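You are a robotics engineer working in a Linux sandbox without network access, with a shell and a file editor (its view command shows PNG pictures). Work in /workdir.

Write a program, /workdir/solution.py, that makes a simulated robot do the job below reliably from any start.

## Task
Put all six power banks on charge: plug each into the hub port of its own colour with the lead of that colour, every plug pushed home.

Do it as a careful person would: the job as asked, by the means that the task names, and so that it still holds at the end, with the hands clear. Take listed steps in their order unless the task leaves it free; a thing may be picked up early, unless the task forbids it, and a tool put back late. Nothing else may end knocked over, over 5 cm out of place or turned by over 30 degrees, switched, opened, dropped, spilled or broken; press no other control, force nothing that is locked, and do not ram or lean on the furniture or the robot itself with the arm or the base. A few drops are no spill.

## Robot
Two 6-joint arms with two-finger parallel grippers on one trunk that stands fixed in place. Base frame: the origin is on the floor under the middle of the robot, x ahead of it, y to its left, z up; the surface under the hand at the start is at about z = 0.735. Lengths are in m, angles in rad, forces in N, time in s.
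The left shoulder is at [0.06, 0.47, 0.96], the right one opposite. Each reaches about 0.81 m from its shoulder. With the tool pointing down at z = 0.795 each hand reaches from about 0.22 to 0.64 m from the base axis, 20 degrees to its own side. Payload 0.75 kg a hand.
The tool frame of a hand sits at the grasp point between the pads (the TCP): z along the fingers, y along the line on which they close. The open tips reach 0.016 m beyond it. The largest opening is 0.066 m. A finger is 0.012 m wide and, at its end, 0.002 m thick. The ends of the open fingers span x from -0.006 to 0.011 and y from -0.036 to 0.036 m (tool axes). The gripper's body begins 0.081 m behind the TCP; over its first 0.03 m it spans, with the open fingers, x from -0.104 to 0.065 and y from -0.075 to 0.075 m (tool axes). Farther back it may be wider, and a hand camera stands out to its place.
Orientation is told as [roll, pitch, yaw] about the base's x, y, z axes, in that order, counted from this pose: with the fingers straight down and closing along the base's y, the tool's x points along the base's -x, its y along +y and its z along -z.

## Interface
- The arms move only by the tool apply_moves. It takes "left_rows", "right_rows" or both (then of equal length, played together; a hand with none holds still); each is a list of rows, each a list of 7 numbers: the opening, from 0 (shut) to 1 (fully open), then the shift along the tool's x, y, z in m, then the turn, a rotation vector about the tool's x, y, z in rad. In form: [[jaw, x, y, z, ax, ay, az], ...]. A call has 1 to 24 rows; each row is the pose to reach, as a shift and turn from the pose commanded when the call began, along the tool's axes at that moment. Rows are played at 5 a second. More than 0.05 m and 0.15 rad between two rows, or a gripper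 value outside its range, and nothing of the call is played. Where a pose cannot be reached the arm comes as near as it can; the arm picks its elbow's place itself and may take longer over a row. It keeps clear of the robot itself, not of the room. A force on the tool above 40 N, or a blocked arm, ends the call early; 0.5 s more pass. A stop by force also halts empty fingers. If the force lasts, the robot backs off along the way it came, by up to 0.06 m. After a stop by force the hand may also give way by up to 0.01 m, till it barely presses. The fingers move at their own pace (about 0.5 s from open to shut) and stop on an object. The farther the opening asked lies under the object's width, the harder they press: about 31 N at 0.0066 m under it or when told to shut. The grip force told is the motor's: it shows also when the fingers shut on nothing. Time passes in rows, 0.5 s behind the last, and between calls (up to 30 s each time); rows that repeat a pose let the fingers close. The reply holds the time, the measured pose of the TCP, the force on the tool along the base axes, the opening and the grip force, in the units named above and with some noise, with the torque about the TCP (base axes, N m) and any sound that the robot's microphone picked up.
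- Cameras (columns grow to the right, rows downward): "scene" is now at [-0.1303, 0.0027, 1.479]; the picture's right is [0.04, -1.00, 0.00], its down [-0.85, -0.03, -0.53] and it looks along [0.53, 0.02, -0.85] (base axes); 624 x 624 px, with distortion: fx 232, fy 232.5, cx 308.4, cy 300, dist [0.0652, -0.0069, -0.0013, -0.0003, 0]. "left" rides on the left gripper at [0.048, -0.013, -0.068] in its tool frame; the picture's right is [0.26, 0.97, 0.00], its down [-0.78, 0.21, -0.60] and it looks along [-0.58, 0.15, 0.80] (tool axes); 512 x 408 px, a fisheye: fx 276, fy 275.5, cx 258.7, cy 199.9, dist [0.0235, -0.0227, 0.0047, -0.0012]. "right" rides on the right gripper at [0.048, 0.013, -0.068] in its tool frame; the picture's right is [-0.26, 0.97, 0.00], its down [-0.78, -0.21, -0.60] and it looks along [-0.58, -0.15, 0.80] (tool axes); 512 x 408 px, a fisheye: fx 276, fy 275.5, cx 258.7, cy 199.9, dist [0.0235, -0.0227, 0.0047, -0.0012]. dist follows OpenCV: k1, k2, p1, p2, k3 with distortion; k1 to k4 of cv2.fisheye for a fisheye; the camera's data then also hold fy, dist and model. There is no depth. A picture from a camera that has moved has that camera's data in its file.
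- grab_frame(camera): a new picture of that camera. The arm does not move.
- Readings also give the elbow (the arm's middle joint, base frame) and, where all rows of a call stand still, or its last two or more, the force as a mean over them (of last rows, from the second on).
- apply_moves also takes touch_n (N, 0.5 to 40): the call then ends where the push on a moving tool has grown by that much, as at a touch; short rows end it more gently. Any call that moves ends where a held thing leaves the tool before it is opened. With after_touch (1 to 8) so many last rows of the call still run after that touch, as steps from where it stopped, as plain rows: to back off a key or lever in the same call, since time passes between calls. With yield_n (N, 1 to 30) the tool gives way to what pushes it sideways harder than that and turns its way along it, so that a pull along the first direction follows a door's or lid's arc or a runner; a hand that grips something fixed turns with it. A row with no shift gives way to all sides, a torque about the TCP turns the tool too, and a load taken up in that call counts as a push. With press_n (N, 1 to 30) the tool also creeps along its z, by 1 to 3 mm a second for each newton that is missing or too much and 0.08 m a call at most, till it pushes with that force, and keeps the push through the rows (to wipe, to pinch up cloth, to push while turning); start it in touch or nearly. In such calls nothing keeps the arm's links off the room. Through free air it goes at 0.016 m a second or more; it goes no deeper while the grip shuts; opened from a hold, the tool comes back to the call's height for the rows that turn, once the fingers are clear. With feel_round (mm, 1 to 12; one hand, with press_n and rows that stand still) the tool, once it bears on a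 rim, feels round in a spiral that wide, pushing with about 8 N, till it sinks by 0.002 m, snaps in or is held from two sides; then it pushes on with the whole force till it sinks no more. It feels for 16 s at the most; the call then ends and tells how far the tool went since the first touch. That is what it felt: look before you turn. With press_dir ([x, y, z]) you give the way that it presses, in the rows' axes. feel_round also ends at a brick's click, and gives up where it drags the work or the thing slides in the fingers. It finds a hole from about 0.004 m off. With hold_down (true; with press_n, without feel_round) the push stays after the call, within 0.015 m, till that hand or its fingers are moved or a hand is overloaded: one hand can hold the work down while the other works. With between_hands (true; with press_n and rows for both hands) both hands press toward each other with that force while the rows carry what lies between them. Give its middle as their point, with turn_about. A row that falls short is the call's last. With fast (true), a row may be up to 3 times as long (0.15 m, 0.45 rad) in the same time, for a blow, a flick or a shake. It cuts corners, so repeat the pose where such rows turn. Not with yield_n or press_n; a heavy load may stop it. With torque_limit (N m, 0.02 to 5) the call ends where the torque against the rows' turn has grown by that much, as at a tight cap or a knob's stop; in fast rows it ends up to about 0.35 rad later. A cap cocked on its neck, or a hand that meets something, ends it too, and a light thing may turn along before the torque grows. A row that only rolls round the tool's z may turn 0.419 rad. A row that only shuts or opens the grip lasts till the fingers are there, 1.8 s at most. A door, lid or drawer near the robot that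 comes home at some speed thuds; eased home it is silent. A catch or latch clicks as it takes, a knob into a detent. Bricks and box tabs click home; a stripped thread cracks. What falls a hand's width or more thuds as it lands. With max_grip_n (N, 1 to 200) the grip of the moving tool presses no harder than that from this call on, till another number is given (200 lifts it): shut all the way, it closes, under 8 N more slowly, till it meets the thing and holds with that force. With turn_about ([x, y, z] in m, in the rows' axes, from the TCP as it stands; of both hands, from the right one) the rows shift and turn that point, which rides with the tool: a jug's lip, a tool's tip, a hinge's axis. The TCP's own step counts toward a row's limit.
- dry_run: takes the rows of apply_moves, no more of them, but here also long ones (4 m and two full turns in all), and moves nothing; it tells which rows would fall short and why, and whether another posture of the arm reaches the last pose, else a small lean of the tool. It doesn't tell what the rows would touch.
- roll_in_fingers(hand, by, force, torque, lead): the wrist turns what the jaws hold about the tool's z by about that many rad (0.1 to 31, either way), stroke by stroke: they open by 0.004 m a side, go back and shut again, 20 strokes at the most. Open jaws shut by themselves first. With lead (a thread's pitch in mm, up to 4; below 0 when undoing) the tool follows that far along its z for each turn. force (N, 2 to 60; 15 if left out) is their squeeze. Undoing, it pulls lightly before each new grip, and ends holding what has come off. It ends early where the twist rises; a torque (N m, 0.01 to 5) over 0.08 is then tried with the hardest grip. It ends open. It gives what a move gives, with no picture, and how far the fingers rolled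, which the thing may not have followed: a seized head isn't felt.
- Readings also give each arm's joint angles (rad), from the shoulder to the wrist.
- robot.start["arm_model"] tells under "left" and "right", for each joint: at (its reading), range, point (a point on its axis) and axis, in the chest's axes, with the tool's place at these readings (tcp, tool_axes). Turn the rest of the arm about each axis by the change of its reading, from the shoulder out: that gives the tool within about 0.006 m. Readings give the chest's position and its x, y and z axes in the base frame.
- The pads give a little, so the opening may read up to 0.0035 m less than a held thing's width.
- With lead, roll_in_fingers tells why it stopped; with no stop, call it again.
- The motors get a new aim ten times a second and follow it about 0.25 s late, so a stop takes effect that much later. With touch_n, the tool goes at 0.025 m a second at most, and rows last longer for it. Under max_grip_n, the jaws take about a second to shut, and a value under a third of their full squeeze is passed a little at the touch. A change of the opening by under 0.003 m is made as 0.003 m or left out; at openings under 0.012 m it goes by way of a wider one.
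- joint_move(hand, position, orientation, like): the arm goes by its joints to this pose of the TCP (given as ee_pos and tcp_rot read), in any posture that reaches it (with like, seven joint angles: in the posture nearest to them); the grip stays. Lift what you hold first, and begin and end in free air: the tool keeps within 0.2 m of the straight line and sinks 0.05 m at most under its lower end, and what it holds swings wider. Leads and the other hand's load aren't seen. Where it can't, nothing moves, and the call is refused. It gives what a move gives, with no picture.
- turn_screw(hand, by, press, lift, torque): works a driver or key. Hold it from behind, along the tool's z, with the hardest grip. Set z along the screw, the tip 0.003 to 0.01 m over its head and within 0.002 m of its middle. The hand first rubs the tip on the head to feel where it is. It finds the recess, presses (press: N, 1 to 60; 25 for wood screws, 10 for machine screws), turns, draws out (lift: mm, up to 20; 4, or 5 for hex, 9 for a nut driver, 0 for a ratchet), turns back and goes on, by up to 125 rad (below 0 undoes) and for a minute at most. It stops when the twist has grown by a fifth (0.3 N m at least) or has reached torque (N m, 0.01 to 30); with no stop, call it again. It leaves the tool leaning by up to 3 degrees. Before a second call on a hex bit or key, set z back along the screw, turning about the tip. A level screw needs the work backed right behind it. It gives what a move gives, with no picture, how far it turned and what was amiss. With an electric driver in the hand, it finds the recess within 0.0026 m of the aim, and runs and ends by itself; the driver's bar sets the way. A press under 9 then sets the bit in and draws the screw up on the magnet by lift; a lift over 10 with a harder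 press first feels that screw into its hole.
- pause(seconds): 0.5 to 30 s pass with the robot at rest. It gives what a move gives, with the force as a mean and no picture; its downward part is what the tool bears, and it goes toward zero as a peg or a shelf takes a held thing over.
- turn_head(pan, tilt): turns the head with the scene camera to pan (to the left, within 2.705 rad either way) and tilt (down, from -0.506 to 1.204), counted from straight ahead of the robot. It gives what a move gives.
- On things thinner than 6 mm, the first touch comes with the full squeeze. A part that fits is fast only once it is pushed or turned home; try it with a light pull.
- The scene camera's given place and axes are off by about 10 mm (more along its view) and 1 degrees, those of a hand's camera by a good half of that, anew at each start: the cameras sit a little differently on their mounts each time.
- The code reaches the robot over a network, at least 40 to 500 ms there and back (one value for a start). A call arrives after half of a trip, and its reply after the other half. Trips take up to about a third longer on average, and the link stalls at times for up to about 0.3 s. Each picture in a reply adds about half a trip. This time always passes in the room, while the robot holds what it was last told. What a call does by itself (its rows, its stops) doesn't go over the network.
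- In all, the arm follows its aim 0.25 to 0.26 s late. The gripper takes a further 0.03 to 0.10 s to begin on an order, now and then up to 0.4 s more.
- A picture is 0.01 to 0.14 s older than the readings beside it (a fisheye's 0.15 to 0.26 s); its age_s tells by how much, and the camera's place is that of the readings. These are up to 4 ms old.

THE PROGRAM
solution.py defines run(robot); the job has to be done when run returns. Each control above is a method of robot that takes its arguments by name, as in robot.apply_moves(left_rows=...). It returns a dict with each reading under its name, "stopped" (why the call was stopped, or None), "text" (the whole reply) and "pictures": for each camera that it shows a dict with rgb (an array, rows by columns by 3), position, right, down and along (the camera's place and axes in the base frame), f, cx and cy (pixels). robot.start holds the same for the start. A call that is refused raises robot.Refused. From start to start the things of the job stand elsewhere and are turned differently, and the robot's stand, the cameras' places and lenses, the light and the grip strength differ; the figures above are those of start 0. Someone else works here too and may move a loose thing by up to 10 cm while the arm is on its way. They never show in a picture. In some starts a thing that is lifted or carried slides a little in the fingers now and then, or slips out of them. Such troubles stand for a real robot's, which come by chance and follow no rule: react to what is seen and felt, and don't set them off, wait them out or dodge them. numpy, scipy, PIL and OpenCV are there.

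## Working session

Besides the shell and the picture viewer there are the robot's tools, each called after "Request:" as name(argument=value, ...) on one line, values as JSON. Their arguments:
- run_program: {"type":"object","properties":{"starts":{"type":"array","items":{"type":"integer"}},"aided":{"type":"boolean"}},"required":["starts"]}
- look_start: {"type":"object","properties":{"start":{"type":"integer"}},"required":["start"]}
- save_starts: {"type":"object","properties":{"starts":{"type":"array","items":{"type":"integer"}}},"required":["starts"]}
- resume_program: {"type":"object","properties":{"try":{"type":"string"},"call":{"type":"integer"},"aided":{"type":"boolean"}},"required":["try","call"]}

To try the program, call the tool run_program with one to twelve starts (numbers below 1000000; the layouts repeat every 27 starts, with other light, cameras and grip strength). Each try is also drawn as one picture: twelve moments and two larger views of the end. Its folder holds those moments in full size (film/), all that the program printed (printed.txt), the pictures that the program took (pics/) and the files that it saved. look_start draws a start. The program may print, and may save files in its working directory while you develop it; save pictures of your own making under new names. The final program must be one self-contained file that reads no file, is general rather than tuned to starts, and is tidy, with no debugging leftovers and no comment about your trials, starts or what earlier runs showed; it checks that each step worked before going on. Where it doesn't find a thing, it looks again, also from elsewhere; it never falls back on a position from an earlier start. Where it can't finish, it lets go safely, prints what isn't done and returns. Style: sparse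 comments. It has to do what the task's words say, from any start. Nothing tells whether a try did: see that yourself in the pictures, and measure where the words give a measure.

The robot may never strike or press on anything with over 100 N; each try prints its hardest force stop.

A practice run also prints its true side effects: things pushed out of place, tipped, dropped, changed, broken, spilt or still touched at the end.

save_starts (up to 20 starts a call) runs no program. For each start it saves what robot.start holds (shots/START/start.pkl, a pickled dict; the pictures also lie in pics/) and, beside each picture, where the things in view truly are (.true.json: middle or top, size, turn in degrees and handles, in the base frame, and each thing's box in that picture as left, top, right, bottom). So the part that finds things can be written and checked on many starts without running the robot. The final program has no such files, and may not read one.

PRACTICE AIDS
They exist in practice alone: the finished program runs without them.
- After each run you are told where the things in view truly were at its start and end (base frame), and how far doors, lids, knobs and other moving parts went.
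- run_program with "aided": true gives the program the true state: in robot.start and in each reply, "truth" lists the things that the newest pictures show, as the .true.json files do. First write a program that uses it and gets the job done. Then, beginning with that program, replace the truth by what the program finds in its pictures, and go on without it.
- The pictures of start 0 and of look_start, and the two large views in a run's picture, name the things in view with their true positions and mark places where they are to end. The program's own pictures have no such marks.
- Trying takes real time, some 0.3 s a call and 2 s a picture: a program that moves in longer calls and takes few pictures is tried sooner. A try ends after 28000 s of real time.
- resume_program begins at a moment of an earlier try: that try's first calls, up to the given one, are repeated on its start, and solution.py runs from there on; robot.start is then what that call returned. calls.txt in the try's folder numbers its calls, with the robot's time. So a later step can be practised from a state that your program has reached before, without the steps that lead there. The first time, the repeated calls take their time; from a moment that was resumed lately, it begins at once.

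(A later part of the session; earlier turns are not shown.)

```bash
cd /workdir; ls; wc -l src/*.py xlib.py build.py; cat build.py; cat xlib.py; cat src/a_base.py
```

```text
an1.py
an2.py
an3.py
an4.py
an5.py
an6.py
ba0.py
ba1.py
ba2.py
ba3.py
ba4.py
build.py
cam.py
colstat.py
dev.py
edge0.py
exp1.py
exp2.py
exp3.py
exp4.py
exp5.py
fing0.py
fing1.py
fing2.py
kin.py
lay.py
lib0.py
mont.py
pics
plat.py
runs
shots
solution.py
src
start0
t_f.py
t_hub.py
t_pl.py
t_plan.py
t_post.py
t_st.py
tmp
v1.py
w0.py
xlib.py
  173 src/a_base.py
  114 src/b_fit.py
   63 src/b_hand.py
   71 src/c_station.py
  102 src/c_tplug.py
  177 src/d_arm.py
   32 src/e_room.py
  154 src/f_plan.py
  447 src/g_job.py
    5 src/h_run.py
   27 xlib.py
    4 build.py
 1369 total
import glob,sys
src=''.join(open(f).read() for f in sorted(glob.glob('/workdir/src/*.py')))
for f in sys.argv[1:]: src+='\n'+open(f).read()
open('/workdir/solution.py','w').write(src)


import pickle, traceback
np.set_printoptions(suppress=True,linewidth=250,precision=1)
CALLS=[0]; SHOTS=[]; LIMIT=[8]; JOB=[None]
def log(*a): print(*a)
class Rec:
    def __init__(s,r): s.r=r; s.start=r.start; s.Refused=r.Refused
    def __getattr__(s,name):
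        f=getattr(s.r,name)
        def g(**kw):
            CALLS[0]+=1; return f(**kw)
        return g
def show(T): return '%s %s'%(T[:3,3]*1e3,rotvec(T)/DEG)
def shot(a,tag,margin=2):
    p=a.look(margin); j=JOB[0]
    SHOTS.append(dict(tag=tag,n=CALLS[0],hand=a.hand,cam=p.cam,tool=a.tool,read=a.read,mount=a.mount,width=a.width,lens=(p.f,p.c,p.k),S=j.station,home=set(j.home),told=p.told))
    print('[%d]'%CALLS[0],end='')
    return p
def txt(a): return [l for l in a.reply['text'].split('\n') if not l.startswith(('left_','right_','chest','head','time','left j','right j'))]
def run(robot):
    job=JOB[0]=Job(Rec(robot))
    try: job.work()
    except Exception: traceback.print_exc(file=__import__('sys').stdout)
    finally:
        pickle.dump(SHOTS,open('shots.pkl','wb'))
        print('.\n'*400); print('RESULT',len(job.home),'home; tries',sum(job.tries.values()),'missing',[name(k) for k in KEYS if k not in job.home])
"""Puts six power banks on charge: each lead's wide plug into the hub, its narrow plug into the bank."""
from collections import Counter, namedtuple

import cv2
import numpy as np
from scipy.ndimage import gaussian_filter1d, map_coordinates
from scipy.spatial.transform import Rotation

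MM = 0.001
DEG = np.pi / 180
TABLE = 0.735
COLOURS = ("red", "yellow", "green", "blue", "pink", "white")
WHITE = 5
DOWN = np.diag([-1.0, 1.0, -1.0])
EX, EY, EZ = np.eye(3)


# ---------------------------------------------------------------- geometry

def pose(p=(0, 0, 0), R=None):
    T = np.eye(4)
    T[:3, 3] = p
    if R is not None:
        T[:3, :3] = R
    return T


def rot(v):
    return cv2.Rodrigues(np.array(v, float))[0]


def rotvec(R):
    return Rotation.from_matrix(R[:3, :3]).as_rotvec()


def inv(T):
    return pose(-T[:3, :3].T @ T[:3, 3], T[:3, :3].T)


def put(T, X):
    return np.asarray(X, float) @ T[:3, :3].T + T[:3, 3]


def twist(x):
    return pose(x[:3], rot(x[3:6]))


def untwist(T):
    return np.r_[T[:3, 3], rotvec(T)]


def flat(x, y, z, yaw):
    return pose((x, y, z), rot((0, 0, yaw)))


def heading(T):
    return np.arctan2(T[1, 0], T[0, 0])


def corners(lo, hi):
    return np.array([(x, y, z) for x in (lo[0], hi[0]) for y in (lo[1], hi[1]) for z in (lo[2], hi[2])])


def wrap(a):
    return (a + np.pi) % (2 * np.pi) - np.pi


def norm(v):
    return float(np.linalg.norm(v))


def ramp(v, lo, hi):
    return np.clip((v - lo) / (hi - lo), 0, 1)


# ---------------------------------------------------------------- pictures

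class Picture:
    def __init__(self, data):
        self.rgb = np.asarray(data["rgb"]).astype(np.float32)
        self.h, self.w = self.rgb.shape[:2]
        self.f = np.array([data["f"], data.get("fy", data["f"])])
        self.c = np.array([data["cx"], data["cy"]])
        self.k = np.r_[np.asarray(data.get("dist", ()), float), np.zeros(5)][:5]
        self.fisheye = data.get("model") == "fisheye"
        u, _, v = np.linalg.svd(np.array([data["right"], data["down"], data["along"]], float).T)
        self.told = pose(data["position"], u @ v)
        self.cam = self.told
        self.hidden = np.zeros((self.h, self.w), bool)
        self._maps = None

    def project(self, X):
        """Pixels of points given in the camera's axes."""
        k = self.k
        if self.fisheye:
            r = np.hypot(X[..., 0], X[..., 1]) + 1e-12
            t = np.arctan2(r, X[..., 2])
            s = np.minimum(t * t, 2.0)
            xy = X[..., :2] * (t * (1 + s * (k[0] + s * (k[1] + s * (k[2] + s * k[3])))) / r)[..., None]
        else:
            z = np.maximum(X[..., 2], 1e-3)
            a, b = X[..., 0] / z, X[..., 1] / z
            s = np.minimum(a * a + b * b, 5.0)
            g = 1 + s * (k[0] + s * (k[1] + s * k[4]))
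            xy = np.stack([a * g + 2 * k[2] * a * b + k[3] * (s + 2 * a * a),
                           b * g + k[2] * (s + 2 * b * b) + 2 * k[3] * a * b], -1)
        return xy * self.f + self.c

    def rays(self, uv):
        """Directions in the base frame that the pixels of a fisheye look along."""
        xy = (np.asarray(uv, float) - self.c) / self.f
        r = np.linalg.norm(xy, axis=-1, keepdims=True) + 1e-12
        t, k = r, self.k
        for _ in range(5):
            s = t * t
            t = r / (1 + s * (k[0] + s * (k[1] + s * (k[2] + s * k[3]))))
        return np.concatenate([xy / r * np.sin(t), np.cos(t)], -1) @ self.cam[:3, :3].T

    def pixels(self, X):
        return self.project(put(inv(self.cam), X))

    def inside(self, uv, margin=2):
        ok = (uv > margin).all(-1) & (uv[..., 0] < self.w - 1 - margin) & (uv[..., 1] < self.h - 1 - margin)
        if self.fisheye:
            ok &= np.linalg.norm(uv - self.c, axis=-1) < 0.555 * self.w - margin
        return ok

    def lookup(self, image, uv):
        u = np.clip(np.rint(uv[..., 0]).astype(int), 0, self.w - 1)
        v = np.clip(np.rint(uv[..., 1]).astype(int), 0, self.h - 1)
        return image[..., v, u]

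    def outline(self, corners, grow=0):
        """The pixels that a convex body covers."""
        t = np.linspace(0, 1, 9)[:, None, None, None]
        P = put(inv(self.cam), (corners[:, None] * t + corners[None] * (1 - t)).reshape(-1, 3))
        mask = np.zeros((self.h, self.w), np.uint8)
        P = P[P[:, 2] > 0.002]
        if len(P):
            cv2.fillConvexPoly(mask, cv2.convexHull(np.rint(8 * self.project(P)).astype(np.int32)), 1, shift=3)
        return cv2.dilate(mask, cv2.getStructuringElement(cv2.MORPH_ELLIPSE, (2 * grow + 1,) * 2)) > 0

    def sees(self, uv, margin=2):
        return self.inside(uv, margin) & ~self.lookup(self.hidden, uv)

    @property
    def maps(self):
        """How much each pixel looks like each colour, judged against the table's wood."""
        if self._maps is None:
            rgb = cv2.GaussianBlur(self.rgb, (0, 0), 0.7)
            log = np.log(rgb + 8)
            a, b = log[..., 0] - log[..., 1], log[..., 2] - log[..., 1]
            wood = (a > 0.02) & (a < 0.3) & (b < -0.08) & (b > -0.4) & (rgb[..., 1] > 110)
            if wood.sum() > 200:
                wood &= rgb[..., 1] >= np.percentile(rgb[..., 1][wood], 40)
                a0, b0, blue = np.median(a[wood]), np.median(b[wood]), np.median(rgb[..., 2][wood])
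            else:
                a0, b0, blue = 0.14, -0.21, 150.0
            a, b = a - a0, b - b0
            hue, strength = np.degrees(np.arctan2(b, a)), np.hypot(a, b)
            lit = ramp(rgb.max(-1), 35, 55)
            maps = [ramp(abs((hue - mid + 180) % 360 - 180), half + 8, half) * ramp(strength, lo, 1.6 * lo) * lit
                    for mid, half, lo in ((3, 14, 0.3), (-90, 20, 0.28), (-155, 20, 0.25), (123, 17, 0.36), (48, 18, 0.2))]
            maps.append(ramp(b, -0.45 * b0, -0.75 * b0) * ramp(strength, 0.5, 0.4) * ramp(a, 0.08, 0.02)
                        * ramp(rgb[..., 2], 0.7 * blue, 0.95 * blue))
            self._maps = np.array(maps, np.float32)
        return self._maps

    def from_above(self, image, xs, ys, z):
        """The image as it falls on a level plane; rows follow x and columns y."""
        X, Y = np.meshgrid(xs, ys, indexing="ij")
        uv = self.pixels(np.stack([X, Y, np.full_like(X, z)], -1)).astype(np.float32)
        return cv2.remap(image, uv[..., 0], uv[..., 1], cv2.INTER_LINEAR), self.sees(uv)
```

```bash
cd /workdir; cat src/b_fit.py src/b_hand.py src/c_station.py src/c_tplug.py
```

```text
# ---------------------------------------------------------------- fitting models to pictures

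class Edges:
    """Points on a model's edges: place, way along, way out, and the colour mix that drops outward (zero: any)."""

    def __init__(self):
        self.rows = []

    def add(self, a, b, count, out, tint=(0, 0, 0), group=0, part=0):
        a, b = np.asarray(a, float), np.asarray(b, float)
        along = (b - a) / norm(b - a)
        for t in (np.arange(count) + 0.5) / count:
            self.rows.append(np.r_[a + t * (b - a), along, out, tint, group, part])

    def array(self):
        return np.array(self.rows).reshape(-1, 14)


def find_edges(pic, uv, normal, tint, reach):
    s = np.arange(-reach - 2, reach + 2.01, 0.5)
    q = (uv[:, None] + s[None, :, None] * normal[:, None]).astype(np.float32)
    slope = -2 * gaussian_filter1d(cv2.remap(pic.rgb, q[..., 0], q[..., 1], cv2.INTER_CUBIC), 1.3, axis=1, order=1, mode="nearest")
    f = np.where(tint.any(1)[:, None], (slope * tint[:, None]).sum(-1), np.linalg.norm(slope, axis=-1) / 1.5)
    a, b, c = f[:, 3:-5], f[:, 4:-4], f[:, 5:-3]
    rank = np.where((b >= a) & (b > c), np.maximum(b, 0) ** 0.7 * np.exp(-0.6 * (s[4:-4] / reach) ** 2), 0)
    i, k = np.arange(len(uv)), rank.argmax(1)
    a, b, c = a[i, k], b[i, k], c[i, k]
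    found = rank[i, k] > 0
    return s[k + 4] + found * 0.25 * (a - c) / np.minimum(a - 2 * b + c, -1e-6), found * ramp(b, 2.0, 8.0)


class Fit:
    """Moves a model from the pose X, by a twist about `pivot` with the spread `sigma`, till its edges lie on the pictures'.

    views: (picture, camera pose, function giving the visible edges for the model's pose in the camera).
    slack: (part, direction, spread) for parts that may shift by themselves.  Each group of edges may grow a little.
    """

    def __init__(self, views, X, pivot, sigma, reaches, start=None, slack=(), groups=0, grow=0.3):
        n = 6 + len(slack)
        sigma = np.r_[sigma, [s[2] for s in slack], [grow] * groups]
        x = np.zeros(len(sigma))
        if start is not None:
            x[:6] = untwist(inv(pivot) @ start @ inv(X) @ pivot)
        placed = lambda x: pivot @ twist(x) @ inv(pivot) @ X
        self.cov, self.share, self.count = np.diag(sigma ** 2), 0.0, 0
        self.good, self.used = np.zeros(0, bool), np.zeros((0, 14))
        for reach in reaches:
            J, r, w, used = [], [], [], []
            for pic, cam, edges_of in views:
                M = inv(cam) @ placed(x)
                E = edges_of(M)
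                ways = np.array([np.outer(E[:, 13] == part, way) for part, way, _ in slack]).reshape(len(slack), len(E), 3)
                P = put(M, E[:, :3] + np.tensordot(x[6:n], ways, 1))
                seen = pic.sees(pic.project(P), 3)
                if not seen.any():
                    continue
                E, P, ways = E[seen], P[seen], ways[:, seen]
                uv = pic.project(P)
                D = np.stack([(pic.project(P + 1e-5 * e) - uv) / 1e-5 for e in np.eye(3)], -1)
                t = np.einsum("nij,nj->ni", D, E[:, 3:6] @ M[:3, :3].T)
                normal = t[:, ::-1] * (1, -1) / np.linalg.norm(t, axis=1, keepdims=True)
                g = np.einsum("ni,nij->nj", normal, D)
                side = np.where((g * (E[:, 6:9] @ M[:3, :3].T)).sum(1) < 0, -1.0, 1.0)[:, None]
                normal, g = normal * side, g * side
                grown = E[:, 12:13] == np.arange(1, groups + 1)
                shift, weight = find_edges(pic, uv + normal * (grown @ x[n:])[:, None], normal, E[:, 9:12], reach)
                F = inv(cam) @ pivot
                arm = P - put(F, x[:3])
                J.append(np.hstack([g @ F[:3, :3], np.cross(arm, g) @ F[:3, :3], np.einsum("knj,nj->nk", ways, g @ M[:3, :3]), grown]))
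                r.append(shift), w.append(weight), used.append(E)
            if not J:
                break
            J, r, w, self.used = np.vstack(J), np.concatenate(r), np.concatenate(w), np.vstack(used)
            step, scale = np.zeros(len(x)), max(0.3 * reach, 0.4)
            for k in range(8):
                W = w / (1 + ((r - J @ step) / (scale * (1 + 3 * 0.4 ** k))) ** 2) ** 2 / (1.5 * scale) ** 2
                H = J.T @ (W[:, None] * J) + np.diag(sigma ** -2.0)
                step = np.linalg.solve(H, J.T @ (W * r) - x / sigma ** 2)
            x = x + step
            self.left = r - J @ step
            self.good = (abs(self.left) < 0.8) & (w > 0.3)
            self.cov, self.count, self.share = np.linalg.inv(H), int(self.good.sum()), float(self.good.mean())
        self.x, self.pose, self.spread = x, placed(x), np.sqrt(np.diag(self.cov))
        self.slack = x[6:n]


def twists(x):
    T = np.tile(np.eye(4), (len(x), 1, 1))
    T[:, :3, :3], T[:, :3, 3] = Rotation.from_rotvec(x[:, 3:]).as_matrix(), x[:, :3]
    return T


def search(score, X, pivot, sigma, stages, tries=1200):
    """The pose near X that scores best: a seeded random search that narrows in stages."""
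    rng = np.random.default_rng(1)
    x = rng.normal(size=(4 * tries, 6)) * sigma
    x[0] = 0
    for k, stage in enumerate(stages):
        T = pivot @ twists(x) @ (inv(pivot) @ X)
        value = score(T, stage) - 0.002 * ((x / sigma) ** 2).sum(1)
        top = np.argsort(-value)[:tries // 20]
        best = T[top[0]], value[top[0]]
        elite = x[top]
        jitter = (elite[rng.integers(len(top), size=tries)] - elite[rng.integers(len(top), size=tries)]) * rng.uniform(0, 0.7, (tries, 1))
        x = elite[(len(top) * rng.random(tries) ** 2).astype(int)] + jitter + rng.normal(size=(tries, 6)) * sigma * 0.2 * 0.7 ** k
        x[:len(top)] = elite
    return best


def put_all(T, X):
    return np.einsum("kij,nj->kni", T[:, :3, :3], X, optimize=True) + T[:, None, :3, 3]


# ---------------------------------------------------------------- the fingers as their own camera sees them

TIP = 0.016


def finger_corner(width, side, which, z):
    """A point at height z on a long edge of a finger, in the tool's axes."""
    d = TIP - z
    x = -0.0049 - 0.36 * d if which.startswith("front") else 0.0049 + 0.2 * d
    out = 0.0017 + 0.443 * d if which.endswith("out") else 0.1 * d
    return np.array([x, side * (width / 2 + out), z])


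def finger_edges(width, M):
    E, dark = Edges(), (-0.33, -0.33, -0.33)
    for side in (1, -1):
        at = lambda which, z: finger_corner(width, side, which, z)
        if side * inv(M)[1, 3] < width / 2 - 0.003:
            E.add(at("front", 0.014), at("front", -0.035), 25, -EX, dark, 1)
            E.add(at("front", TIP) + 0.0015 * EX, at("back", TIP) - 0.0015 * EX, 8, EZ, dark, 1)
        E.add(at("back out", 0.014), at("back out", -0.022), 20, (1, side, 0), dark, 1)
    return E.array()


def finger_shadow(pic, mount, width, grow):
    """The pixels that the fingers cover."""
    mask = np.zeros((pic.h, pic.w), np.uint8)
    profile = ((-0.02, -0.026), (0.013, -0.026), (0.02, -0.033), (0.024, -0.042), (0.023, -0.05), (0.016, -0.06), (-0.033, -0.062))
    for side in (1, -1):
        blade = [finger_corner(width, side, w, z) for w in ("front", "back", "back out", "front out") for z in (TIP, -0.03)]
        root = [(x, side * (width / 2 + out), z) for x, z in profile for out in (0.1 * (TIP - z), 0.028)]
        for corners in (np.array(blade), np.array(root)):
            t = np.linspace(0, 1, 9)[:, None, None, None]
            P = put(inv(mount), (corners[:, None] * t + corners[None] * (1 - t)).reshape(-1, 3))
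            outline = cv2.convexHull(np.rint(8 * pic.project(P[P[:, 2] > 0.002])).astype(np.int32))
            cv2.fillConvexPoly(mask, outline, 1, shift=3)
    return cv2.dilate(mask, cv2.getStructuringElement(cv2.MORPH_ELLIPSE, (2 * grow + 1,) * 2)) > 0


def fit_mount(shots, told):
    """The camera's true pose in the tool's axes, from pictures of the fingers at several openings."""
    probes = []
    for pic, width in shots:
        dark = ramp(pic.rgb.max(-1), 110, 80).astype(np.float32)
        within, beside = [], []
        for side in (1, -1):
            for z in (0.014, 0.01, 0.005, 0, -0.008, -0.016, -0.024):
                f, b, c = (finger_corner(width, side, w, z) for w in ("front", "back", "back out"))
                within += [f + 0.001 * EX, b, 0.9 * c + 0.1 * b]
                beside += [f - (0.002, side * 0.002, 0), c + (0.002, side * 0.003, 0)]
            beside += [(x, side * width / 2, 0.0205) for x in (-0.005, 0, 0.005)]
        probes.append((pic, {k: cv2.GaussianBlur(dark, (0, 0), k) for k in (8, 4, 2)}, np.array(within), np.array(beside)))

    def score(T, k):
        return sum(pic.lookup(dark[k], pic.project(put_all(T, a))).mean(1) - pic.lookup(dark[k], pic.project(put_all(T, b))).mean(1)
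                   for pic, dark, a, b in probes)

    sigma = np.r_[[0.009] * 3, [0.011] * 3]
    rough, _ = search(score, inv(told), pose(), sigma, (8, 8, 4, 4, 2, 2), 600)
    views = [(pic, pose(), lambda M, w=width: finger_edges(w, M)) for pic, width in shots]
    return Fit(views, inv(told), pose(), sigma, (8, 5, 3, 2, 1.5), start=rough, groups=1, grow=0.2)


# ---------------------------------------------------------------- the station
# Its frame: on the table under the middle of the hub's front, x into the hub, y to the left.

PORT_Y = 0.154 - 0.056 * np.arange(6)
PORT_Z = 0.028
BANK_Y = PORT_Y - 0.028
BANK_X, BANK_Z, BANK_TOP = 0.0504, 0.074, 0.0864


def station_from_afar(pic):
    """The station's pose to about a centimetre, from the row of coloured banks and patches."""
    cell = 0.003
    xs, ys = np.arange(0.1, 1.0, cell), np.arange(-0.6, 0.6, cell)
    maps = pic.maps[:WHITE]
    layers = []
    for z, spots in ((BANK_TOP, [(x, y, k) for k in range(WHITE) for x in (0.055, 0.075, 0.1, 0.125, 0.14) for y in BANK_Y[k:k + 1]]),
                     (PORT_Z, [(0, PORT_Y[k] + d, k) for k in range(WHITE) for d in (-0.011, 0.011)])):
        layers.append(([cv2.GaussianBlur(pic.from_above(m, xs, ys, TABLE + z)[0], (0, 0), 1.2) for m in maps], spots))
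    pad, best = 75, (0, None)
    for yaw in np.arange(-40, 40.1, 1.5) * DEG:
        score = np.zeros((WHITE, len(xs) - 2 * pad, len(ys) - 2 * pad), np.float32)
        for images, spots in layers:
            for x, y, k in spots:
                i, j = np.rint(rot((0, 0, yaw))[:2, :2] @ (x, y) / cell).astype(int) + pad
                score[k] += images[k][i:i + score.shape[1], j:j + score.shape[2]] / 7
        total = np.sqrt(score).mean(0)
        i, j = np.unravel_index(total.argmax(), total.shape)
        if total[i, j] > best[0]:
            best = (total[i, j], flat(xs[i + pad], ys[j + pad], TABLE, yaw))
    return best


TINTS = np.array([[1, -0.55, -0.55], [0.4, 0.5, -1.1], [-0.7, 1.1, -0.4], [-0.6, -0.3, 1], [1, -1, 0.2], [0.2, 0.3, 0.5]])
SIZES = dict(pw=0.017, ph=0.0137, hw=0.0073, hh=0.0034, bw=0.0053, bh=0.0025)


def station_edges(s=SIZES):
    E = Edges()
    for k in range(6):
        for centre, half, counts, cut, sign, group, part in (
                ((0, PORT_Y[k], PORT_Z), (s["pw"], s["ph"]), (9, 7), 0.003, 1, 1, 0),
                ((-0.0003, PORT_Y[k], PORT_Z), (s["hw"], s["hh"]), (5, 2), 0.001, -1, 2 + k, 0),
                ((BANK_X, BANK_Y[k], BANK_Z), (s["bw"], s["bh"]), (4, 2), 0.0008, -1, 8 + k, 1 + k)):
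            for out, along, a, b, count in ((EZ, EY, half[1], half[0], counts[0]), (EY, EZ, half[0], half[1], counts[1])):
                for side in (1, -1):
                    mid = centre + side * a * out
                    E.add(mid - (b - cut) * along, mid + (b - cut) * along, count, side * out, sign * TINTS[k], group, part)
    return E.array()


def station_search(pic, S, pivot, sigma):
    """The station's pose in a hand camera's picture, roughly, from its colours."""
    spots, colour, sign = [], [], []
    for k in range(6):
        on = [(0, PORT_Y[k] + y, PORT_Z + z) for y, z in ((-0.012, 0.009), (0.012, 0.009), (-0.012, -0.009), (0.012, -0.009))]
        on += [(BANK_X, BANK_Y[k] + y, BANK_Z + 0.007) for y in (-0.007, 0.007)] + [(x, BANK_Y[k], BANK_TOP) for x in (0.06, 0.138)]
        off = [(0, PORT_Y[k] + y, PORT_Z + z) for y, z in ((-0.023, 0), (0.023, 0), (0, 0.02))]
        off += [(BANK_X - 0.003, BANK_Y[k], BANK_Z - 0.018)]
        spots, colour, sign = spots + on + off, colour + [k] * 12, sign + [1] * 8 + [-0.5] * 4
    spots, colour, sign = np.array(spots), np.array(colour), np.array(sign)
    maps = {k: np.array([cv2.GaussianBlur(m, (0, 0), k) ** (0.5 if k > 3 else 1) for m in pic.maps]) for k in (9, 5, 2)}

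    def score(T, k):
        uv = pic.project(put_all(inv(pic.cam) @ T, spots))
        u, v = np.clip(np.rint(uv[..., 0]).astype(int), 0, pic.w - 1), np.clip(np.rint(uv[..., 1]).astype(int), 0, pic.h - 1)
        value = np.where(pic.sees(uv), maps[k][colour, v, u], 0.3)
        return (value * (sign if k < 9 else sign > 0)).sum(1) / 48

    return search(score, S, pivot, sigma, (9, 9, 5, 5, 5, 2, 2, 2))


# ---------------------------------------------------------------- the plugs
# A plug's frame: in the middle of the face that the blade stands on, x along the blade, z out of a broad side.

WIDE, NARROW = 0, 1
BODY = np.array([(0.028, 0.016, 0.008), (0.024, 0.012, 0.008)])
BLADE = np.array([(0.0088, 0.0124, 0.0044), (0.0064, 0.0084, 0.0025)])
BOOT = [0.008, 0.0032, 0.00225]
ROUND = 0.0012
PLUG_TINTS = np.r_[TINTS[:WHITE], [[-0.9, 0.1, 1.2]]]


def box_outline(E, eye, lo, hi, radius, tint, group):
    lo, hi = np.array(lo) + radius, np.array(hi) - radius
    for k in range(3):
        i, j = (k + 1) % 3, (k + 2) % 3
        for a in (-1, 1):
            for b in (-1, 1):
                p = lo.copy()
                p[i], p[j] = (hi if a > 0 else lo)[i], (hi if b > 0 else lo)[j]
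                if (a * (eye - p)[i] > radius) != (b * (eye - p)[j] > radius):
                    along = np.eye(3)[k]
                    out = np.cross(along, eye - p)
                    out *= np.sign(a * out[i] + b * out[j]) / norm(out)
                    length = hi[k] - lo[k]
                    E.add(p + radius * out, p + radius * out + length * along, max(2, round(length / 0.0015)), out, tint, group)


def plug_edges(kind, colour, M):
    eye, E, tint = inv(M)[:3, 3], Edges(), PLUG_TINTS[colour]
    body, blade = BODY[kind], BLADE[kind]
    box_outline(E, eye, body * (-1, -0.5, -0.5), body * (0, 0.5, 0.5), ROUND, tint, 1)
    box_outline(E, eye, blade * (0, -0.5, -0.5), blade * (1, 0.5, 0.5), 0.0003, (0, 0, 0), 2)
    for side in (1, -1):
        out = side * np.cross(EX, eye) / (norm(eye[1:]) + 1e-9)
        E.add(-(body[0] + 0.001) * EX + BOOT[1] * out, -(body[0] + BOOT[0]) * EX + BOOT[2] * out, 6, out, tint, 3)
    E = E.array()
    # Drop points that lie in front of another part of the plug, or behind it.
    ray = E[:, :3] - eye
    line = E[:, None, :3] + (ray / np.linalg.norm(ray, axis=1, keepdims=True))[:, None] * np.linspace(-0.03, 0.03, 61)[:, None]
    x, y, z = line[..., 0], abs(line[..., 1]), abs(line[..., 2])
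    pad = 0.0006
    in_body = ((x < pad) & (x > -body[0] - pad) & (y < body[1] / 2 + pad) & (z < body[2] / 2 + pad)).any(1)
    in_boot = ((x < -body[0]) & (x > -body[0] - 2 * BOOT[0]) & (np.hypot(y, z) < BOOT[1] + pad)).any(1)
    return E[np.where(E[:, 12] == 1, ~in_boot, ~in_body)]


def lying(x, y, yaw, kind):
    """A plug flat on the table, with the middle of its body at x, y."""
    return flat(x, y, TABLE + BODY[kind][2] / 2, yaw) @ pose(BODY[kind][0] / 2 * EX)


def plug_probes(kind, colour, M, gap):
    """Points that must show the plug's colour (+1) and points that must not (-1), with weights."""
    E = plug_edges(kind, colour, M)
    rim = E[E[:, 12] != 2]
    core = [(-t * BODY[kind][0], 0, 0) for t in (0.3, 0.5, 0.7)] + [(-BODY[kind][0] - t * BOOT[0], 0, 0) for t in (0.3, 0.6, 0.9, 1.2)]
    on, off = np.r_[rim[:, :3] - gap * rim[:, 6:9], np.repeat(core, 3, 0)], rim[:, :3] + gap * rim[:, 6:9]
    return np.r_[on, off], np.r_[np.full(len(on), 1 / len(on)), np.full(len(off), -1 / len(off))]


def colour_score(pic, image, P, weights):
    uv = pic.pixels(P)
    shade = cv2.remap(image, uv[..., 0].astype(np.float32), uv[..., 1].astype(np.float32), cv2.INTER_LINEAR)
    return np.where(pic.sees(uv), shade, 0.5 - 0.15 * np.sign(weights)) @ weights


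def thick_spots(pic, colour, centre, radius):
    """Places on the table where the colour lies thicker than a cord."""
    cell = 0.001
    xs, ys = (np.arange(c - radius, c + radius, cell) for c in centre[:2])
    top, seen = pic.from_above(pic.maps[colour], xs, ys, TABLE + 0.005)
    top = top * seen
    fill = cv2.GaussianBlur(cv2.blur(top, (11, 11)), (0, 0), 3)
    broad = cv2.dilate(cv2.blur(top, (35, 35)), np.ones((25, 25))) > 0.9
    spots = []
    for i, j in sorted(np.argwhere((fill > 0.45) & ~broad & (fill == cv2.dilate(fill, np.ones((15, 15))))), key=lambda p: -fill[p[0], p[1]]):
        spot = np.array([xs[i], ys[j]])
        if all(norm(spot - other) > 0.012 for other in spots):
            spots.append(spot)
    return spots[:5]


def plug_guess(pic, colour, kind, spot):
    """The score and the pose on the table that best explain the colour near a spot."""
    def tried(x, y, yaw, span):
        X = lying(x, y, yaw, kind)
        P, weights = plug_probes(kind, colour, inv(pic.cam) @ X, 0.0013)
        grid = np.array([(a, b, 0) for a in np.linspace(-span, span, 7) for b in np.linspace(-span, span, 7)])
        scores = colour_score(pic, pic.maps[colour], put(X, P) + grid[:, None], weights)
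        k = scores.argmax()
        return scores[k], x + grid[k, 0], y + grid[k, 1], yaw

    rough = sorted((tried(*spot, yaw, 0.0048) for yaw in np.arange(0, 360, 15) * DEG), reverse=True)
    score, x, y, yaw = max(tried(x, y, yaw + d * DEG, 0.0018) for _, x, y, yaw in rough[:3] for d in (-5, 0, 5))
    return score, lying(x, y, yaw, kind)


def fit_plug(pic, colour, kind, X, sigma, start=None, reaches=(6, 4, 3, 2, 1.5)):
    views = [(pic, pic.cam, lambda M: plug_edges(kind, colour, M))]
    return Fit(views, X, X @ pose((-0.6 * BODY[kind][0], 0, 0)), np.array(sigma), reaches, start=start, groups=3, grow=0.25)
```

```bash
cd /workdir; cat src/d_arm.py src/e_room.py src/f_plan.py
```

```text
# ---------------------------------------------------------------- the arms

JOINTS = [0, 1, 3, 4, 5, 6]
FULL = 0.066


def between(A, B, t):
    return pose(A[:3, 3] + t * (B[:3, 3] - A[:3, 3]), A[:3, :3] @ rot(t * rotvec(A[:3, :3].T @ B[:3, :3])))


def steps(A, B, shift, turn):
    d = untwist(inv(A) @ B)
    n = int(max(1, np.ceil(norm(d[:3]) / shift), np.ceil(norm(d[3:]) / turn)))
    return [between(A, B, (k + 1) / n) for k in range(n)]


def gap(A, B):
    """The shift and the turn from one pose to another, along the base's axes."""
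    return np.r_[B[:3, 3] - A[:3, 3], rotvec(B[:3, :3] @ A[:3, :3].T)]


def moved(T, by):
    return pose(T[:3, 3] + by, T[:3, :3])


def upright(p, yaw=0.0, tilt=0.0):
    """A tool pose with the fingers pointing down, leaning forward by `tilt`."""
    return pose(p, rot((0, 0, yaw)) @ rot((0, -tilt, 0)) @ DOWN)


def trace(poses, shift, turn):
    return [T for A, B in zip(poses, poses[1:]) for T in steps(A, B, shift, turn)]


class Snag(Exception):
    """A step did not work."""


class Arm:
    """One arm.  Poses given to it are true ones; `skew` and `shift` tell how its readings differ from them."""

    def __init__(self, robot, hand):
        self.robot, self.hand, self.side = robot, hand, 1 if hand == "left" else -1
        start = robot.start
        model = start["arm_model"][hand]
        chest = pose(start["chest position"], np.array(start["chest axes"]).T)
        self.zero, self.range = np.array(model["at"])[JOINTS], np.array(model["range"])[JOINTS]
        self.points = put(chest, np.array(model["point"])[JOINTS])
        self.axes = np.array(model["axis"])[JOINTS] @ chest[:3, :3].T
        self.axes /= np.linalg.norm(self.axes, axis=1, keepdims=True)
        self.rest = chest @ pose(model["tcp"], Rotation.from_matrix(np.array(model["tool_axes"]).T).as_matrix())
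        self.skew, self.shift, self.mount, self.jaw = np.eye(3), np.zeros(3), None, 1.0
        # By how much each joint trails its command when it last went down (row 0) or up (row 1).
        self.lags = np.array([[3, 26, 9, 0, 0, 0], [-4, 4, 0, 0, 0, 0]]) * 1e-3
        self.note(start)
        self.aim, self.lag, self.adrift = self.read, np.zeros(6), False

    def reading(self, reply):
        return pose(reply[self.hand + "_ee_pos"], Rotation.from_euler("xyz", reply[self.hand + "_tcp_rot"]).as_matrix() @ DOWN)

    def note(self, reply):
        of = lambda name: reply[self.hand + "_" + name]
        self.read, self.width, self.grip = self.reading(reply), of("width"), of("grasp_force")
        self.force = np.array(reply.get(self.hand + "_mean force", of("ft_force")))
        q = np.array(of("joint angles"))[JOINTS]
        T, J = self.forward(q)
        weight = np.repeat([100.0, 3.0], 3)
        self.q = q + np.linalg.solve(J.T @ (weight[:, None] * J) + np.eye(6), J.T @ (weight * gap(T, self.read)))

    @property
    def tool(self):
        return pose(self.read[:3, 3] + self.shift, self.skew @ self.read[:3, :3])

    def as_read(self, T):
        return pose(T[:3, 3] - self.shift, self.skew.T @ T[:3, :3])

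    def forward(self, q):
        """The tool's pose at these joint angles, and its Jacobian."""
        T, axes, points = np.eye(4), [], []
        for angle, point, axis in zip(q - self.zero, self.points, self.axes):
            axes.append(T[:3, :3] @ axis)
            points.append(put(T, point))
            R = rot(axis * angle)
            T = T @ pose(point - R @ point, R)
        T = T @ self.rest
        return T, np.vstack([np.cross(axes, T[:3, 3] - np.array(points)).T, np.array(axes).T])

    def solve(self, goal, q):
        """Joint angles near q for a pose as read, and whether they reach it."""
        for _ in range(25):
            T, J = self.forward(q)
            miss = gap(T, goal)
            if norm(miss) < 2e-5:
                break
            step = np.linalg.solve(J.T @ J + 1e-5 * np.eye(6), J.T @ miss)
            q = np.clip(q + step / max(1, norm(step) / 0.4), *self.range.T)
        return q, norm(miss) < 1e-3

    def strain(self, poses):
        """How near each pose takes the arm to its limits: 0 at ease, 1 at a limit or where the wrist would flip."""
        T = np.array(poses)
        R, shoulder, elbow, wrist = self.skew.T @ T[:, :3, :3], *self.points[[1, 2, 4]]
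        w = T[:, :3, 3] - self.shift - norm(self.rest[:3, 3] - wrist) * R[:, :, 2] - shoulder
        a, b, d = norm(elbow - shoulder), norm(wrist - elbow), np.linalg.norm(w, axis=1)
        rise = np.arcsin(w[:, 2] / d)
        upper = rise + np.arccos(np.clip((a * a + d * d - b * b) / (2 * a * d), -1, 1))
        fore = rise - np.arccos(np.clip((b * b + d * d - a * a) / (2 * b * d), -1, 1))
        F = Rotation.from_euler("ZY", np.c_[np.arctan2(w[:, 1], w[:, 0]), -fore]).as_matrix()
        M = F.transpose(0, 2, 1) @ R[:, :, ::-1] * (1, 1, -1)
        twisted, bent, rolled = np.arctan2(M[:, 1, 0], -M[:, 2, 0]), np.arccos(np.clip(M[:, 0, 0], -1, 1)), np.arctan2(M[:, 0, 1], M[:, 0, 2])
        limits = ((d, a + b - 0.07, a + b - 0.006), (d, 0.2, 0.12), (upper, 0.3, 0.17), (bent, 0.5, 0.15), (bent, 1.9, 2.15),
                  (abs(twisted), 1.3, 2.5), (abs(rolled), 2.6, 2.97))
        return np.max([np.maximum((value - easy) / (end - easy), 0) for value, easy, end in limits], 0)

    def rows(self, aims, jaw):
        return [[float(jaw), *map(float, untwist(inv(self.aim) @ T))] for T in aims]

    def play(self, aims, jaw=None, **how):
        """Plays commanded poses."""
        self.jaw = self.jaw if jaw is None else min(1.0, jaw / FULL)
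        aims = trace([self.aim] + aims, 0.048, 0.145)
        for k in range(0, len(aims), 24):
            part = aims[k:k + 24]
            self.reply = self.robot.apply_moves(**{self.hand + "_rows": self.rows(part, self.jaw)}, **how)
            self.note(self.reply)
            short = self.reply["stopped"] or "out of reach" in self.reply["text"]
            self.aim = self.read if short else part[-1]
            self.lag = self.q - self.solve(self.aim, self.q)[0]
            if short:
                self.adrift = True
                log('   SHORT', txt(self))  #D
                raise Snag(f"the {self.hand} hand was stopped")

    def move(self, *goals, jaw=None, step=0.03, rest=1, **how):
        """Goes through the poses in straight lines, each joint's command leading by what its friction takes."""
        path = trace([self.read] + [self.as_read(G) for G in goals], step, 3.5 * step)
        q, q0, lag, way, aims = self.q, self.q, self.lag, np.full(6, -1), []
        anchor = q
        for T in path:
            q = self.solve(T, q)[0]
            going = abs(q - anchor) > 6e-4
            way, anchor = np.where(going, q > anchor, way), np.where(going, q, anchor)
            lag = np.where(way < 0, lag, self.lags[way, range(6)])
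            aims.append(self.forward(q - lag)[0])
        self.play(aims + aims[-1:] * rest, jaw, **how)
        for j in np.flatnonzero(way[:3] >= 0):
            change = 0.7 * np.clip(self.lag[j] - lag[j], -0.02, 0.02)
            self.lags[way[j], j] += change
            self.lags[1 - way[j], j] += change * ramp(norm(q - q0), 0.03, 0.3) * 0.5
        self.lags[0] = np.maximum(self.lags[0], self.lags[1])

    def settle(self, goal, within=0.0005, tries=5, **how):
        for _ in range(tries):
            self.move(goal, **how)
            if norm(self.tool[:3, 3] - goal[:3, 3]) < within:
                break

    def swing(self, goal):
        """Goes by the joints through free air, into the posture that the arm began in."""
        T = self.as_read(goal)
        angles = Rotation.from_matrix(T[:3, :3] @ DOWN).as_euler("xyz")
        like = np.insert(self.solve(T, self.zero)[0], 2, 0.0)
        self.note(self.robot.joint_move(hand=self.hand, position=T[:3, 3].tolist(), orientation=angles.tolist(), like=like.tolist()))
        self.aim, self.adrift = T, False
        self.lag = self.q - self.solve(T, self.q)[0]

    def open_to(self, width, **how):
        self.play([self.aim] * 2, width, **how)

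    def look(self, margin=2):
        pic = Picture(self.robot.grab_frame(camera=self.hand)["pictures"][self.hand])
        if self.mount is not None:
            pic.cam = self.tool @ self.mount
            pic.hidden = finger_shadow(pic, self.mount, self.width, margin)
        return pic


# ---------------------------------------------------------------- room for the hand

HUB = (((0, -0.186, -0.02), (0.161, 0.186, 0.057)), ((0.04, -0.18, 0.05), (0.161, 0.18, 0.092)))
PLATFORM = ((-1, -1, 0.7), (0.175, 1, 0.835))


def lattice(lo, hi, spacing):
    return np.stack(np.meshgrid(*(np.linspace(a, b, int((b - a) / spacing) + 2) for a, b in zip(lo, hi))), -1).reshape(-1, 3)


def hand_points(width):
    """Points on the fingers, and points on the rest of the hand, in the tool's axes."""
    fingers = [finger_corner(width, side, which, z) for side in (1, -1) for which in ("front out", "back out") for z in np.linspace(TIP, -0.03, 6)]
    roots = lattice((-0.025, -width / 2 - 0.028, -0.06), (0.024, width / 2 + 0.028, -0.035), 0.02)
    bar = lattice((-0.04, -0.075, -0.15), (0.04, 0.075, -0.081), 0.03)
    spine = lattice((-0.104, -0.035, -0.17), (0.07, 0.035, -0.081), 0.035)
    camera = lattice((0.035, -0.035, -0.08), (0.07, 0.035, -0.06), 0.025)
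    return np.array(fingers), np.vstack([roots, bar, spine, camera])


def box_gap(P, lo, hi):
    return np.linalg.norm(np.maximum(np.maximum(lo - P, P - hi), 0), axis=-1) + np.minimum(np.maximum(lo - P, P - hi).max(-1), 0)


def clearance(poses, width, station):
    """For each tool pose, the hand's distance from the hub and the platform, and but for the fingers from the table."""
    fingers, rest = (put_all(np.array(poses), P) for P in hand_points(width))
    local = put(inv(station), np.concatenate([fingers, rest], 1))
    gaps = [box_gap(local, *box).min(1) for box in HUB] + [box_gap(rest, *PLATFORM).min(1), rest[..., 2].min(1) - TABLE]
    return np.min(gaps, 0)


# ---------------------------------------------------------------- choosing grips and ways

CARRY = 0.08
STAND_OFF = 0.02
TILTS = (0.45, 0.55, 0.35, 0.65, 0.25, 0.12, 0.0)
SPARE = 0.012
Plan = namedtuple("Plan", "cost arm tilt turned goal docks")


def name(key):
    return f"{('wide', 'narrow')[key[1]]} {COLOURS[key[0]]} plug"


def mate(key):
    return key[0], 1 - key[1]


def port(key):
    colour, kind = key
    return pose((0, PORT_Y[colour], PORT_Z) if kind == WIDE else (BANK_X, BANK_Y[colour], BANK_Z))


def grip_pose(X, kind, tilt, turned=False, back=0.7):
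    """The tool's pose for taking a plug by its narrow sides, the fingertips just clear of what it lies on."""
    tips = put(X, (-back * BODY[kind][0], 0, 0)) + (0.005 * np.sin(tilt) - 0.003) * EZ
    return upright(tips, heading(X) + np.pi * turned, tilt) @ pose(-TIP * EZ)


def usual_hold(kind, tilt, turned=False):
    return inv(grip_pose(pose(), kind, tilt, turned))


def effort(arm, poses, width, station):
    """The cost of working at each pose; infinite where the arm or the hand has too little room."""
    cost = arm.strain(poses) ** 2
    near = np.flatnonzero(cost < 0.72)
    room = np.zeros(len(cost))
    if len(near):
        room[near] = clearance(np.array(poses)[near], width, station)
    return np.where(room > 0.005, cost + ramp(room, 0.012, 0.005) * 0.5, np.inf)


def passable(arm, poses, width, station, room):
    path = trace([poses[0], *poses], 0.015, 0.06)
    strain, gaps = arm.strain(path), clearance(path, width, station)
    return strain.max() < max(1, strain[0] + 0.05) and gaps.min() > min(room, gaps[0] - 0.002, gaps[-1] - 0.002)


def eased(arm, T, height):
    """The pose with its fingertips at least so high, drawn toward the shoulder or pushed from it where that is needed."""
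    T = moved(T, max(0, TABLE + height + TIP - T[2, 3]) * EZ)
    inward = np.r_[arm.points[1][:2] - T[:2, 3], 0]
    options = [moved(T, t * inward / norm(inward)) for t in (0, 0.015, 0.03, 0.06, -0.03, -0.06)]
    return options[np.maximum(arm.strain(options), 0.6).argmin()]


def at_ease(arm, T):
    away = T[:2, 3] - arm.points[1][:2]
    return eased(arm, upright(T[:3, 3], np.arctan2(away[1], away[0]), 0), 0.15)


def free_way(arm, goal, width, station):
    """A way for the empty hand that stays above the leads."""
    here = arm.tool
    up, over = eased(arm, here, 0.13), eased(arm, goal, 0.13)
    ways = [[up, over, goal], [up, at_ease(arm, up), over, goal], [up, at_ease(arm, over), over, goal],
            [up, at_ease(arm, up), at_ease(arm, over), over, goal]]
    if norm(gap(here, goal)[:2]) < 0.03:
        ways.insert(0, [goal])
    return next((way for way in ways if passable(arm, [here] + way, width, station, 0.012)), None)


def carry_way(arm, key, hold, start, end, station, loose):
    """Tool poses that draw a lead low and sideways along the front of the hub, so that its other end stays on the table."""
    a, b = inv(station) @ start, inv(station) @ end
    spots = [a[:2, 3]]
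    if a[0, 3] > -0.035 and abs(a[1, 3]) > 0.18:
        spots.append(np.array([-0.045, np.sign(a[1, 3]) * 0.24]))
    spots.append(np.array([min(b[0, 3], -0.045), b[1, 3]]))
    lengths = np.cumsum([0] + [norm(q - p) + 1e-6 for p, q in zip(spots, spots[1:])])
    marks = np.unique(np.r_[min(0.04, lengths[-1] / 3), lengths[1:], max(lengths[-1] - 0.07, lengths[-1] * 2 / 3)])
    points = np.c_[np.interp(marks, lengths, [p[0] for p in spots]), np.interp(marks, lengths, [p[1] for p in spots])]
    share = marks / lengths[-1]
    even = heading(a) + (heading(b) - heading(a)) * share
    ahead = np.sign(b[1, 3] - a[1, 3]) * np.minimum(1, 3 * np.minimum(share, 1 - share) + 0.5 * (share < 1) * (share > 0.5))
    width = BODY[key[1]][1]
    for veer in (1.0, 0.5, 0) if loose and abs(b[1, 3] - a[1, 3]) > 0.15 else (0,):
        for dip in (0, 0.2, 0.4):
            plugs = [station @ flat(x, y, max(CARRY, b[2, 3]), yaw + veer * turn) @ pose(R=rot((0, dip * (t < 1) * np.sign(-hold[0, 0]), 0)))
                     for (x, y), yaw, turn, t in zip(points, even, ahead, share)]
            way = [X @ inv(hold) for X in [moved(start, 0.02 * EZ)] + plugs + [end]]
            if passable(arm, [start @ inv(hold)] + way, width, station, 0.008):
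                return way
    return None


def stand_off(key, station):
    return station @ port(key) @ pose(-(BLADE[key[1]][0] + STAND_OFF) * EX)


def dock_effort(arm, key, hold, station):
    poses = [stand_off(key, station) @ inv(hold), station @ port(key) @ inv(hold)]
    return arm.strain(poses).max() ** 2 if np.isfinite(effort(arm, poses[:1], BODY[key[1]][1], station)[0]) and arm.strain(poses[1:])[0] < 0.85 else np.inf


def grips(arms, key, X, station, turned=False):
    kind = key[1]
    for arm in arms:
        costs = effort(arm, [grip_pose(X, kind, tilt, turned) for tilt in TILTS], BODY[kind][1] + SPARE, station)
        yield from ((cost, arm, tilt) for cost, tilt in zip(costs, TILTS) if np.isfinite(cost))


def plan_direct(arms, key, X, station, loose):
    """One grip from the table to the port."""
    options = [(cost + 2 * dock_effort(arm, key, usual_hold(key[1], tilt), station) + 3 * (tilt - 0.45) ** 2, arm, tilt)
               for cost, arm, tilt in grips(arms, key, X, station)]
    goal = stand_off(key, station)
    for cost, arm, tilt in sorted(options, key=lambda option: option[0]):
        if np.isfinite(cost) and carry_way(arm, key, usual_hold(key[1], tilt), X, goal, station, loose):
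            return Plan(cost, arm, tilt, False, goal, True)
    return None


def plan_relay(arms, key, X, station, loose, edge, taken):
    """A move to a free place on the table from which one grip reaches the port."""
    kind, width = key[1], BODY[key[1]][1] + SPARE
    grid = np.array([(x, y, yaw) for x in np.arange(-0.14, -0.035, 0.02) for y in np.arange(-0.34, 0.35, 0.02) for yaw in np.linspace(-1.5, 1.5, 7)])
    spots = np.array([station @ flat(x, y, BODY[kind][2] / 2, yaw) for x, y, yaw in grid])
    along = put_all(spots, np.outer([0.01, -0.02, -0.045], EX))
    room = np.linalg.norm(along[:, :, None, :2] - taken[None, None, :, :2], axis=-1).min((1, 2))
    cost = 3 * ramp(room, 0.045, 0.015) + 0.15 * grid[:, 2] ** 2 + 3 * np.linalg.norm(spots[:, :2, 3] - X[:2, 3], axis=1)
    cost += 2 * ramp(along[:, :, 0].min(1), edge + 0.05, edge + 0.015)
    ok = along[:, :, 0].min(1) > edge + 0.012
    if not loose:
        ok &= np.linalg.norm(along[:, 2] - put(station @ port(mate(key)), -0.06 * EX), axis=1) < 0.2
    spots, cost = spots[ok], cost[ok]
    onward = np.full(len(spots), np.inf)
    for arm in arms:
        for tilt in TILTS:
            docking = 2 * dock_effort(arm, key, usual_hold(kind, tilt), station) + 3 * (tilt - 0.45) ** 2
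            if np.isfinite(docking):
                onward = np.minimum(onward, docking + 1.5 * effort(arm, spots @ inv(usual_hold(kind, tilt)), width, station))
    ok = np.isfinite(onward)
    spots, cost, options = spots[ok], (cost + onward)[ok], []
    for turned in (False, True) if len(spots) else ():
        for first, arm, tilt in grips(arms, key, X, station, turned):
            total = cost + first + turned + (tilt - 0.35) ** 2 + effort(arm, spots @ inv(usual_hold(kind, tilt, turned)), width, station)
            options += [Plan(total[k], arm, tilt, turned, spots[k], False) for k in np.argsort(total)[:4] if np.isfinite(total[k])]
    for plan in sorted(options, key=lambda plan: plan.cost):
        if carry_way(plan.arm, key, usual_hold(kind, plan.tilt, plan.turned), X, plan.goal, station, loose):
            return plan
    return None
```

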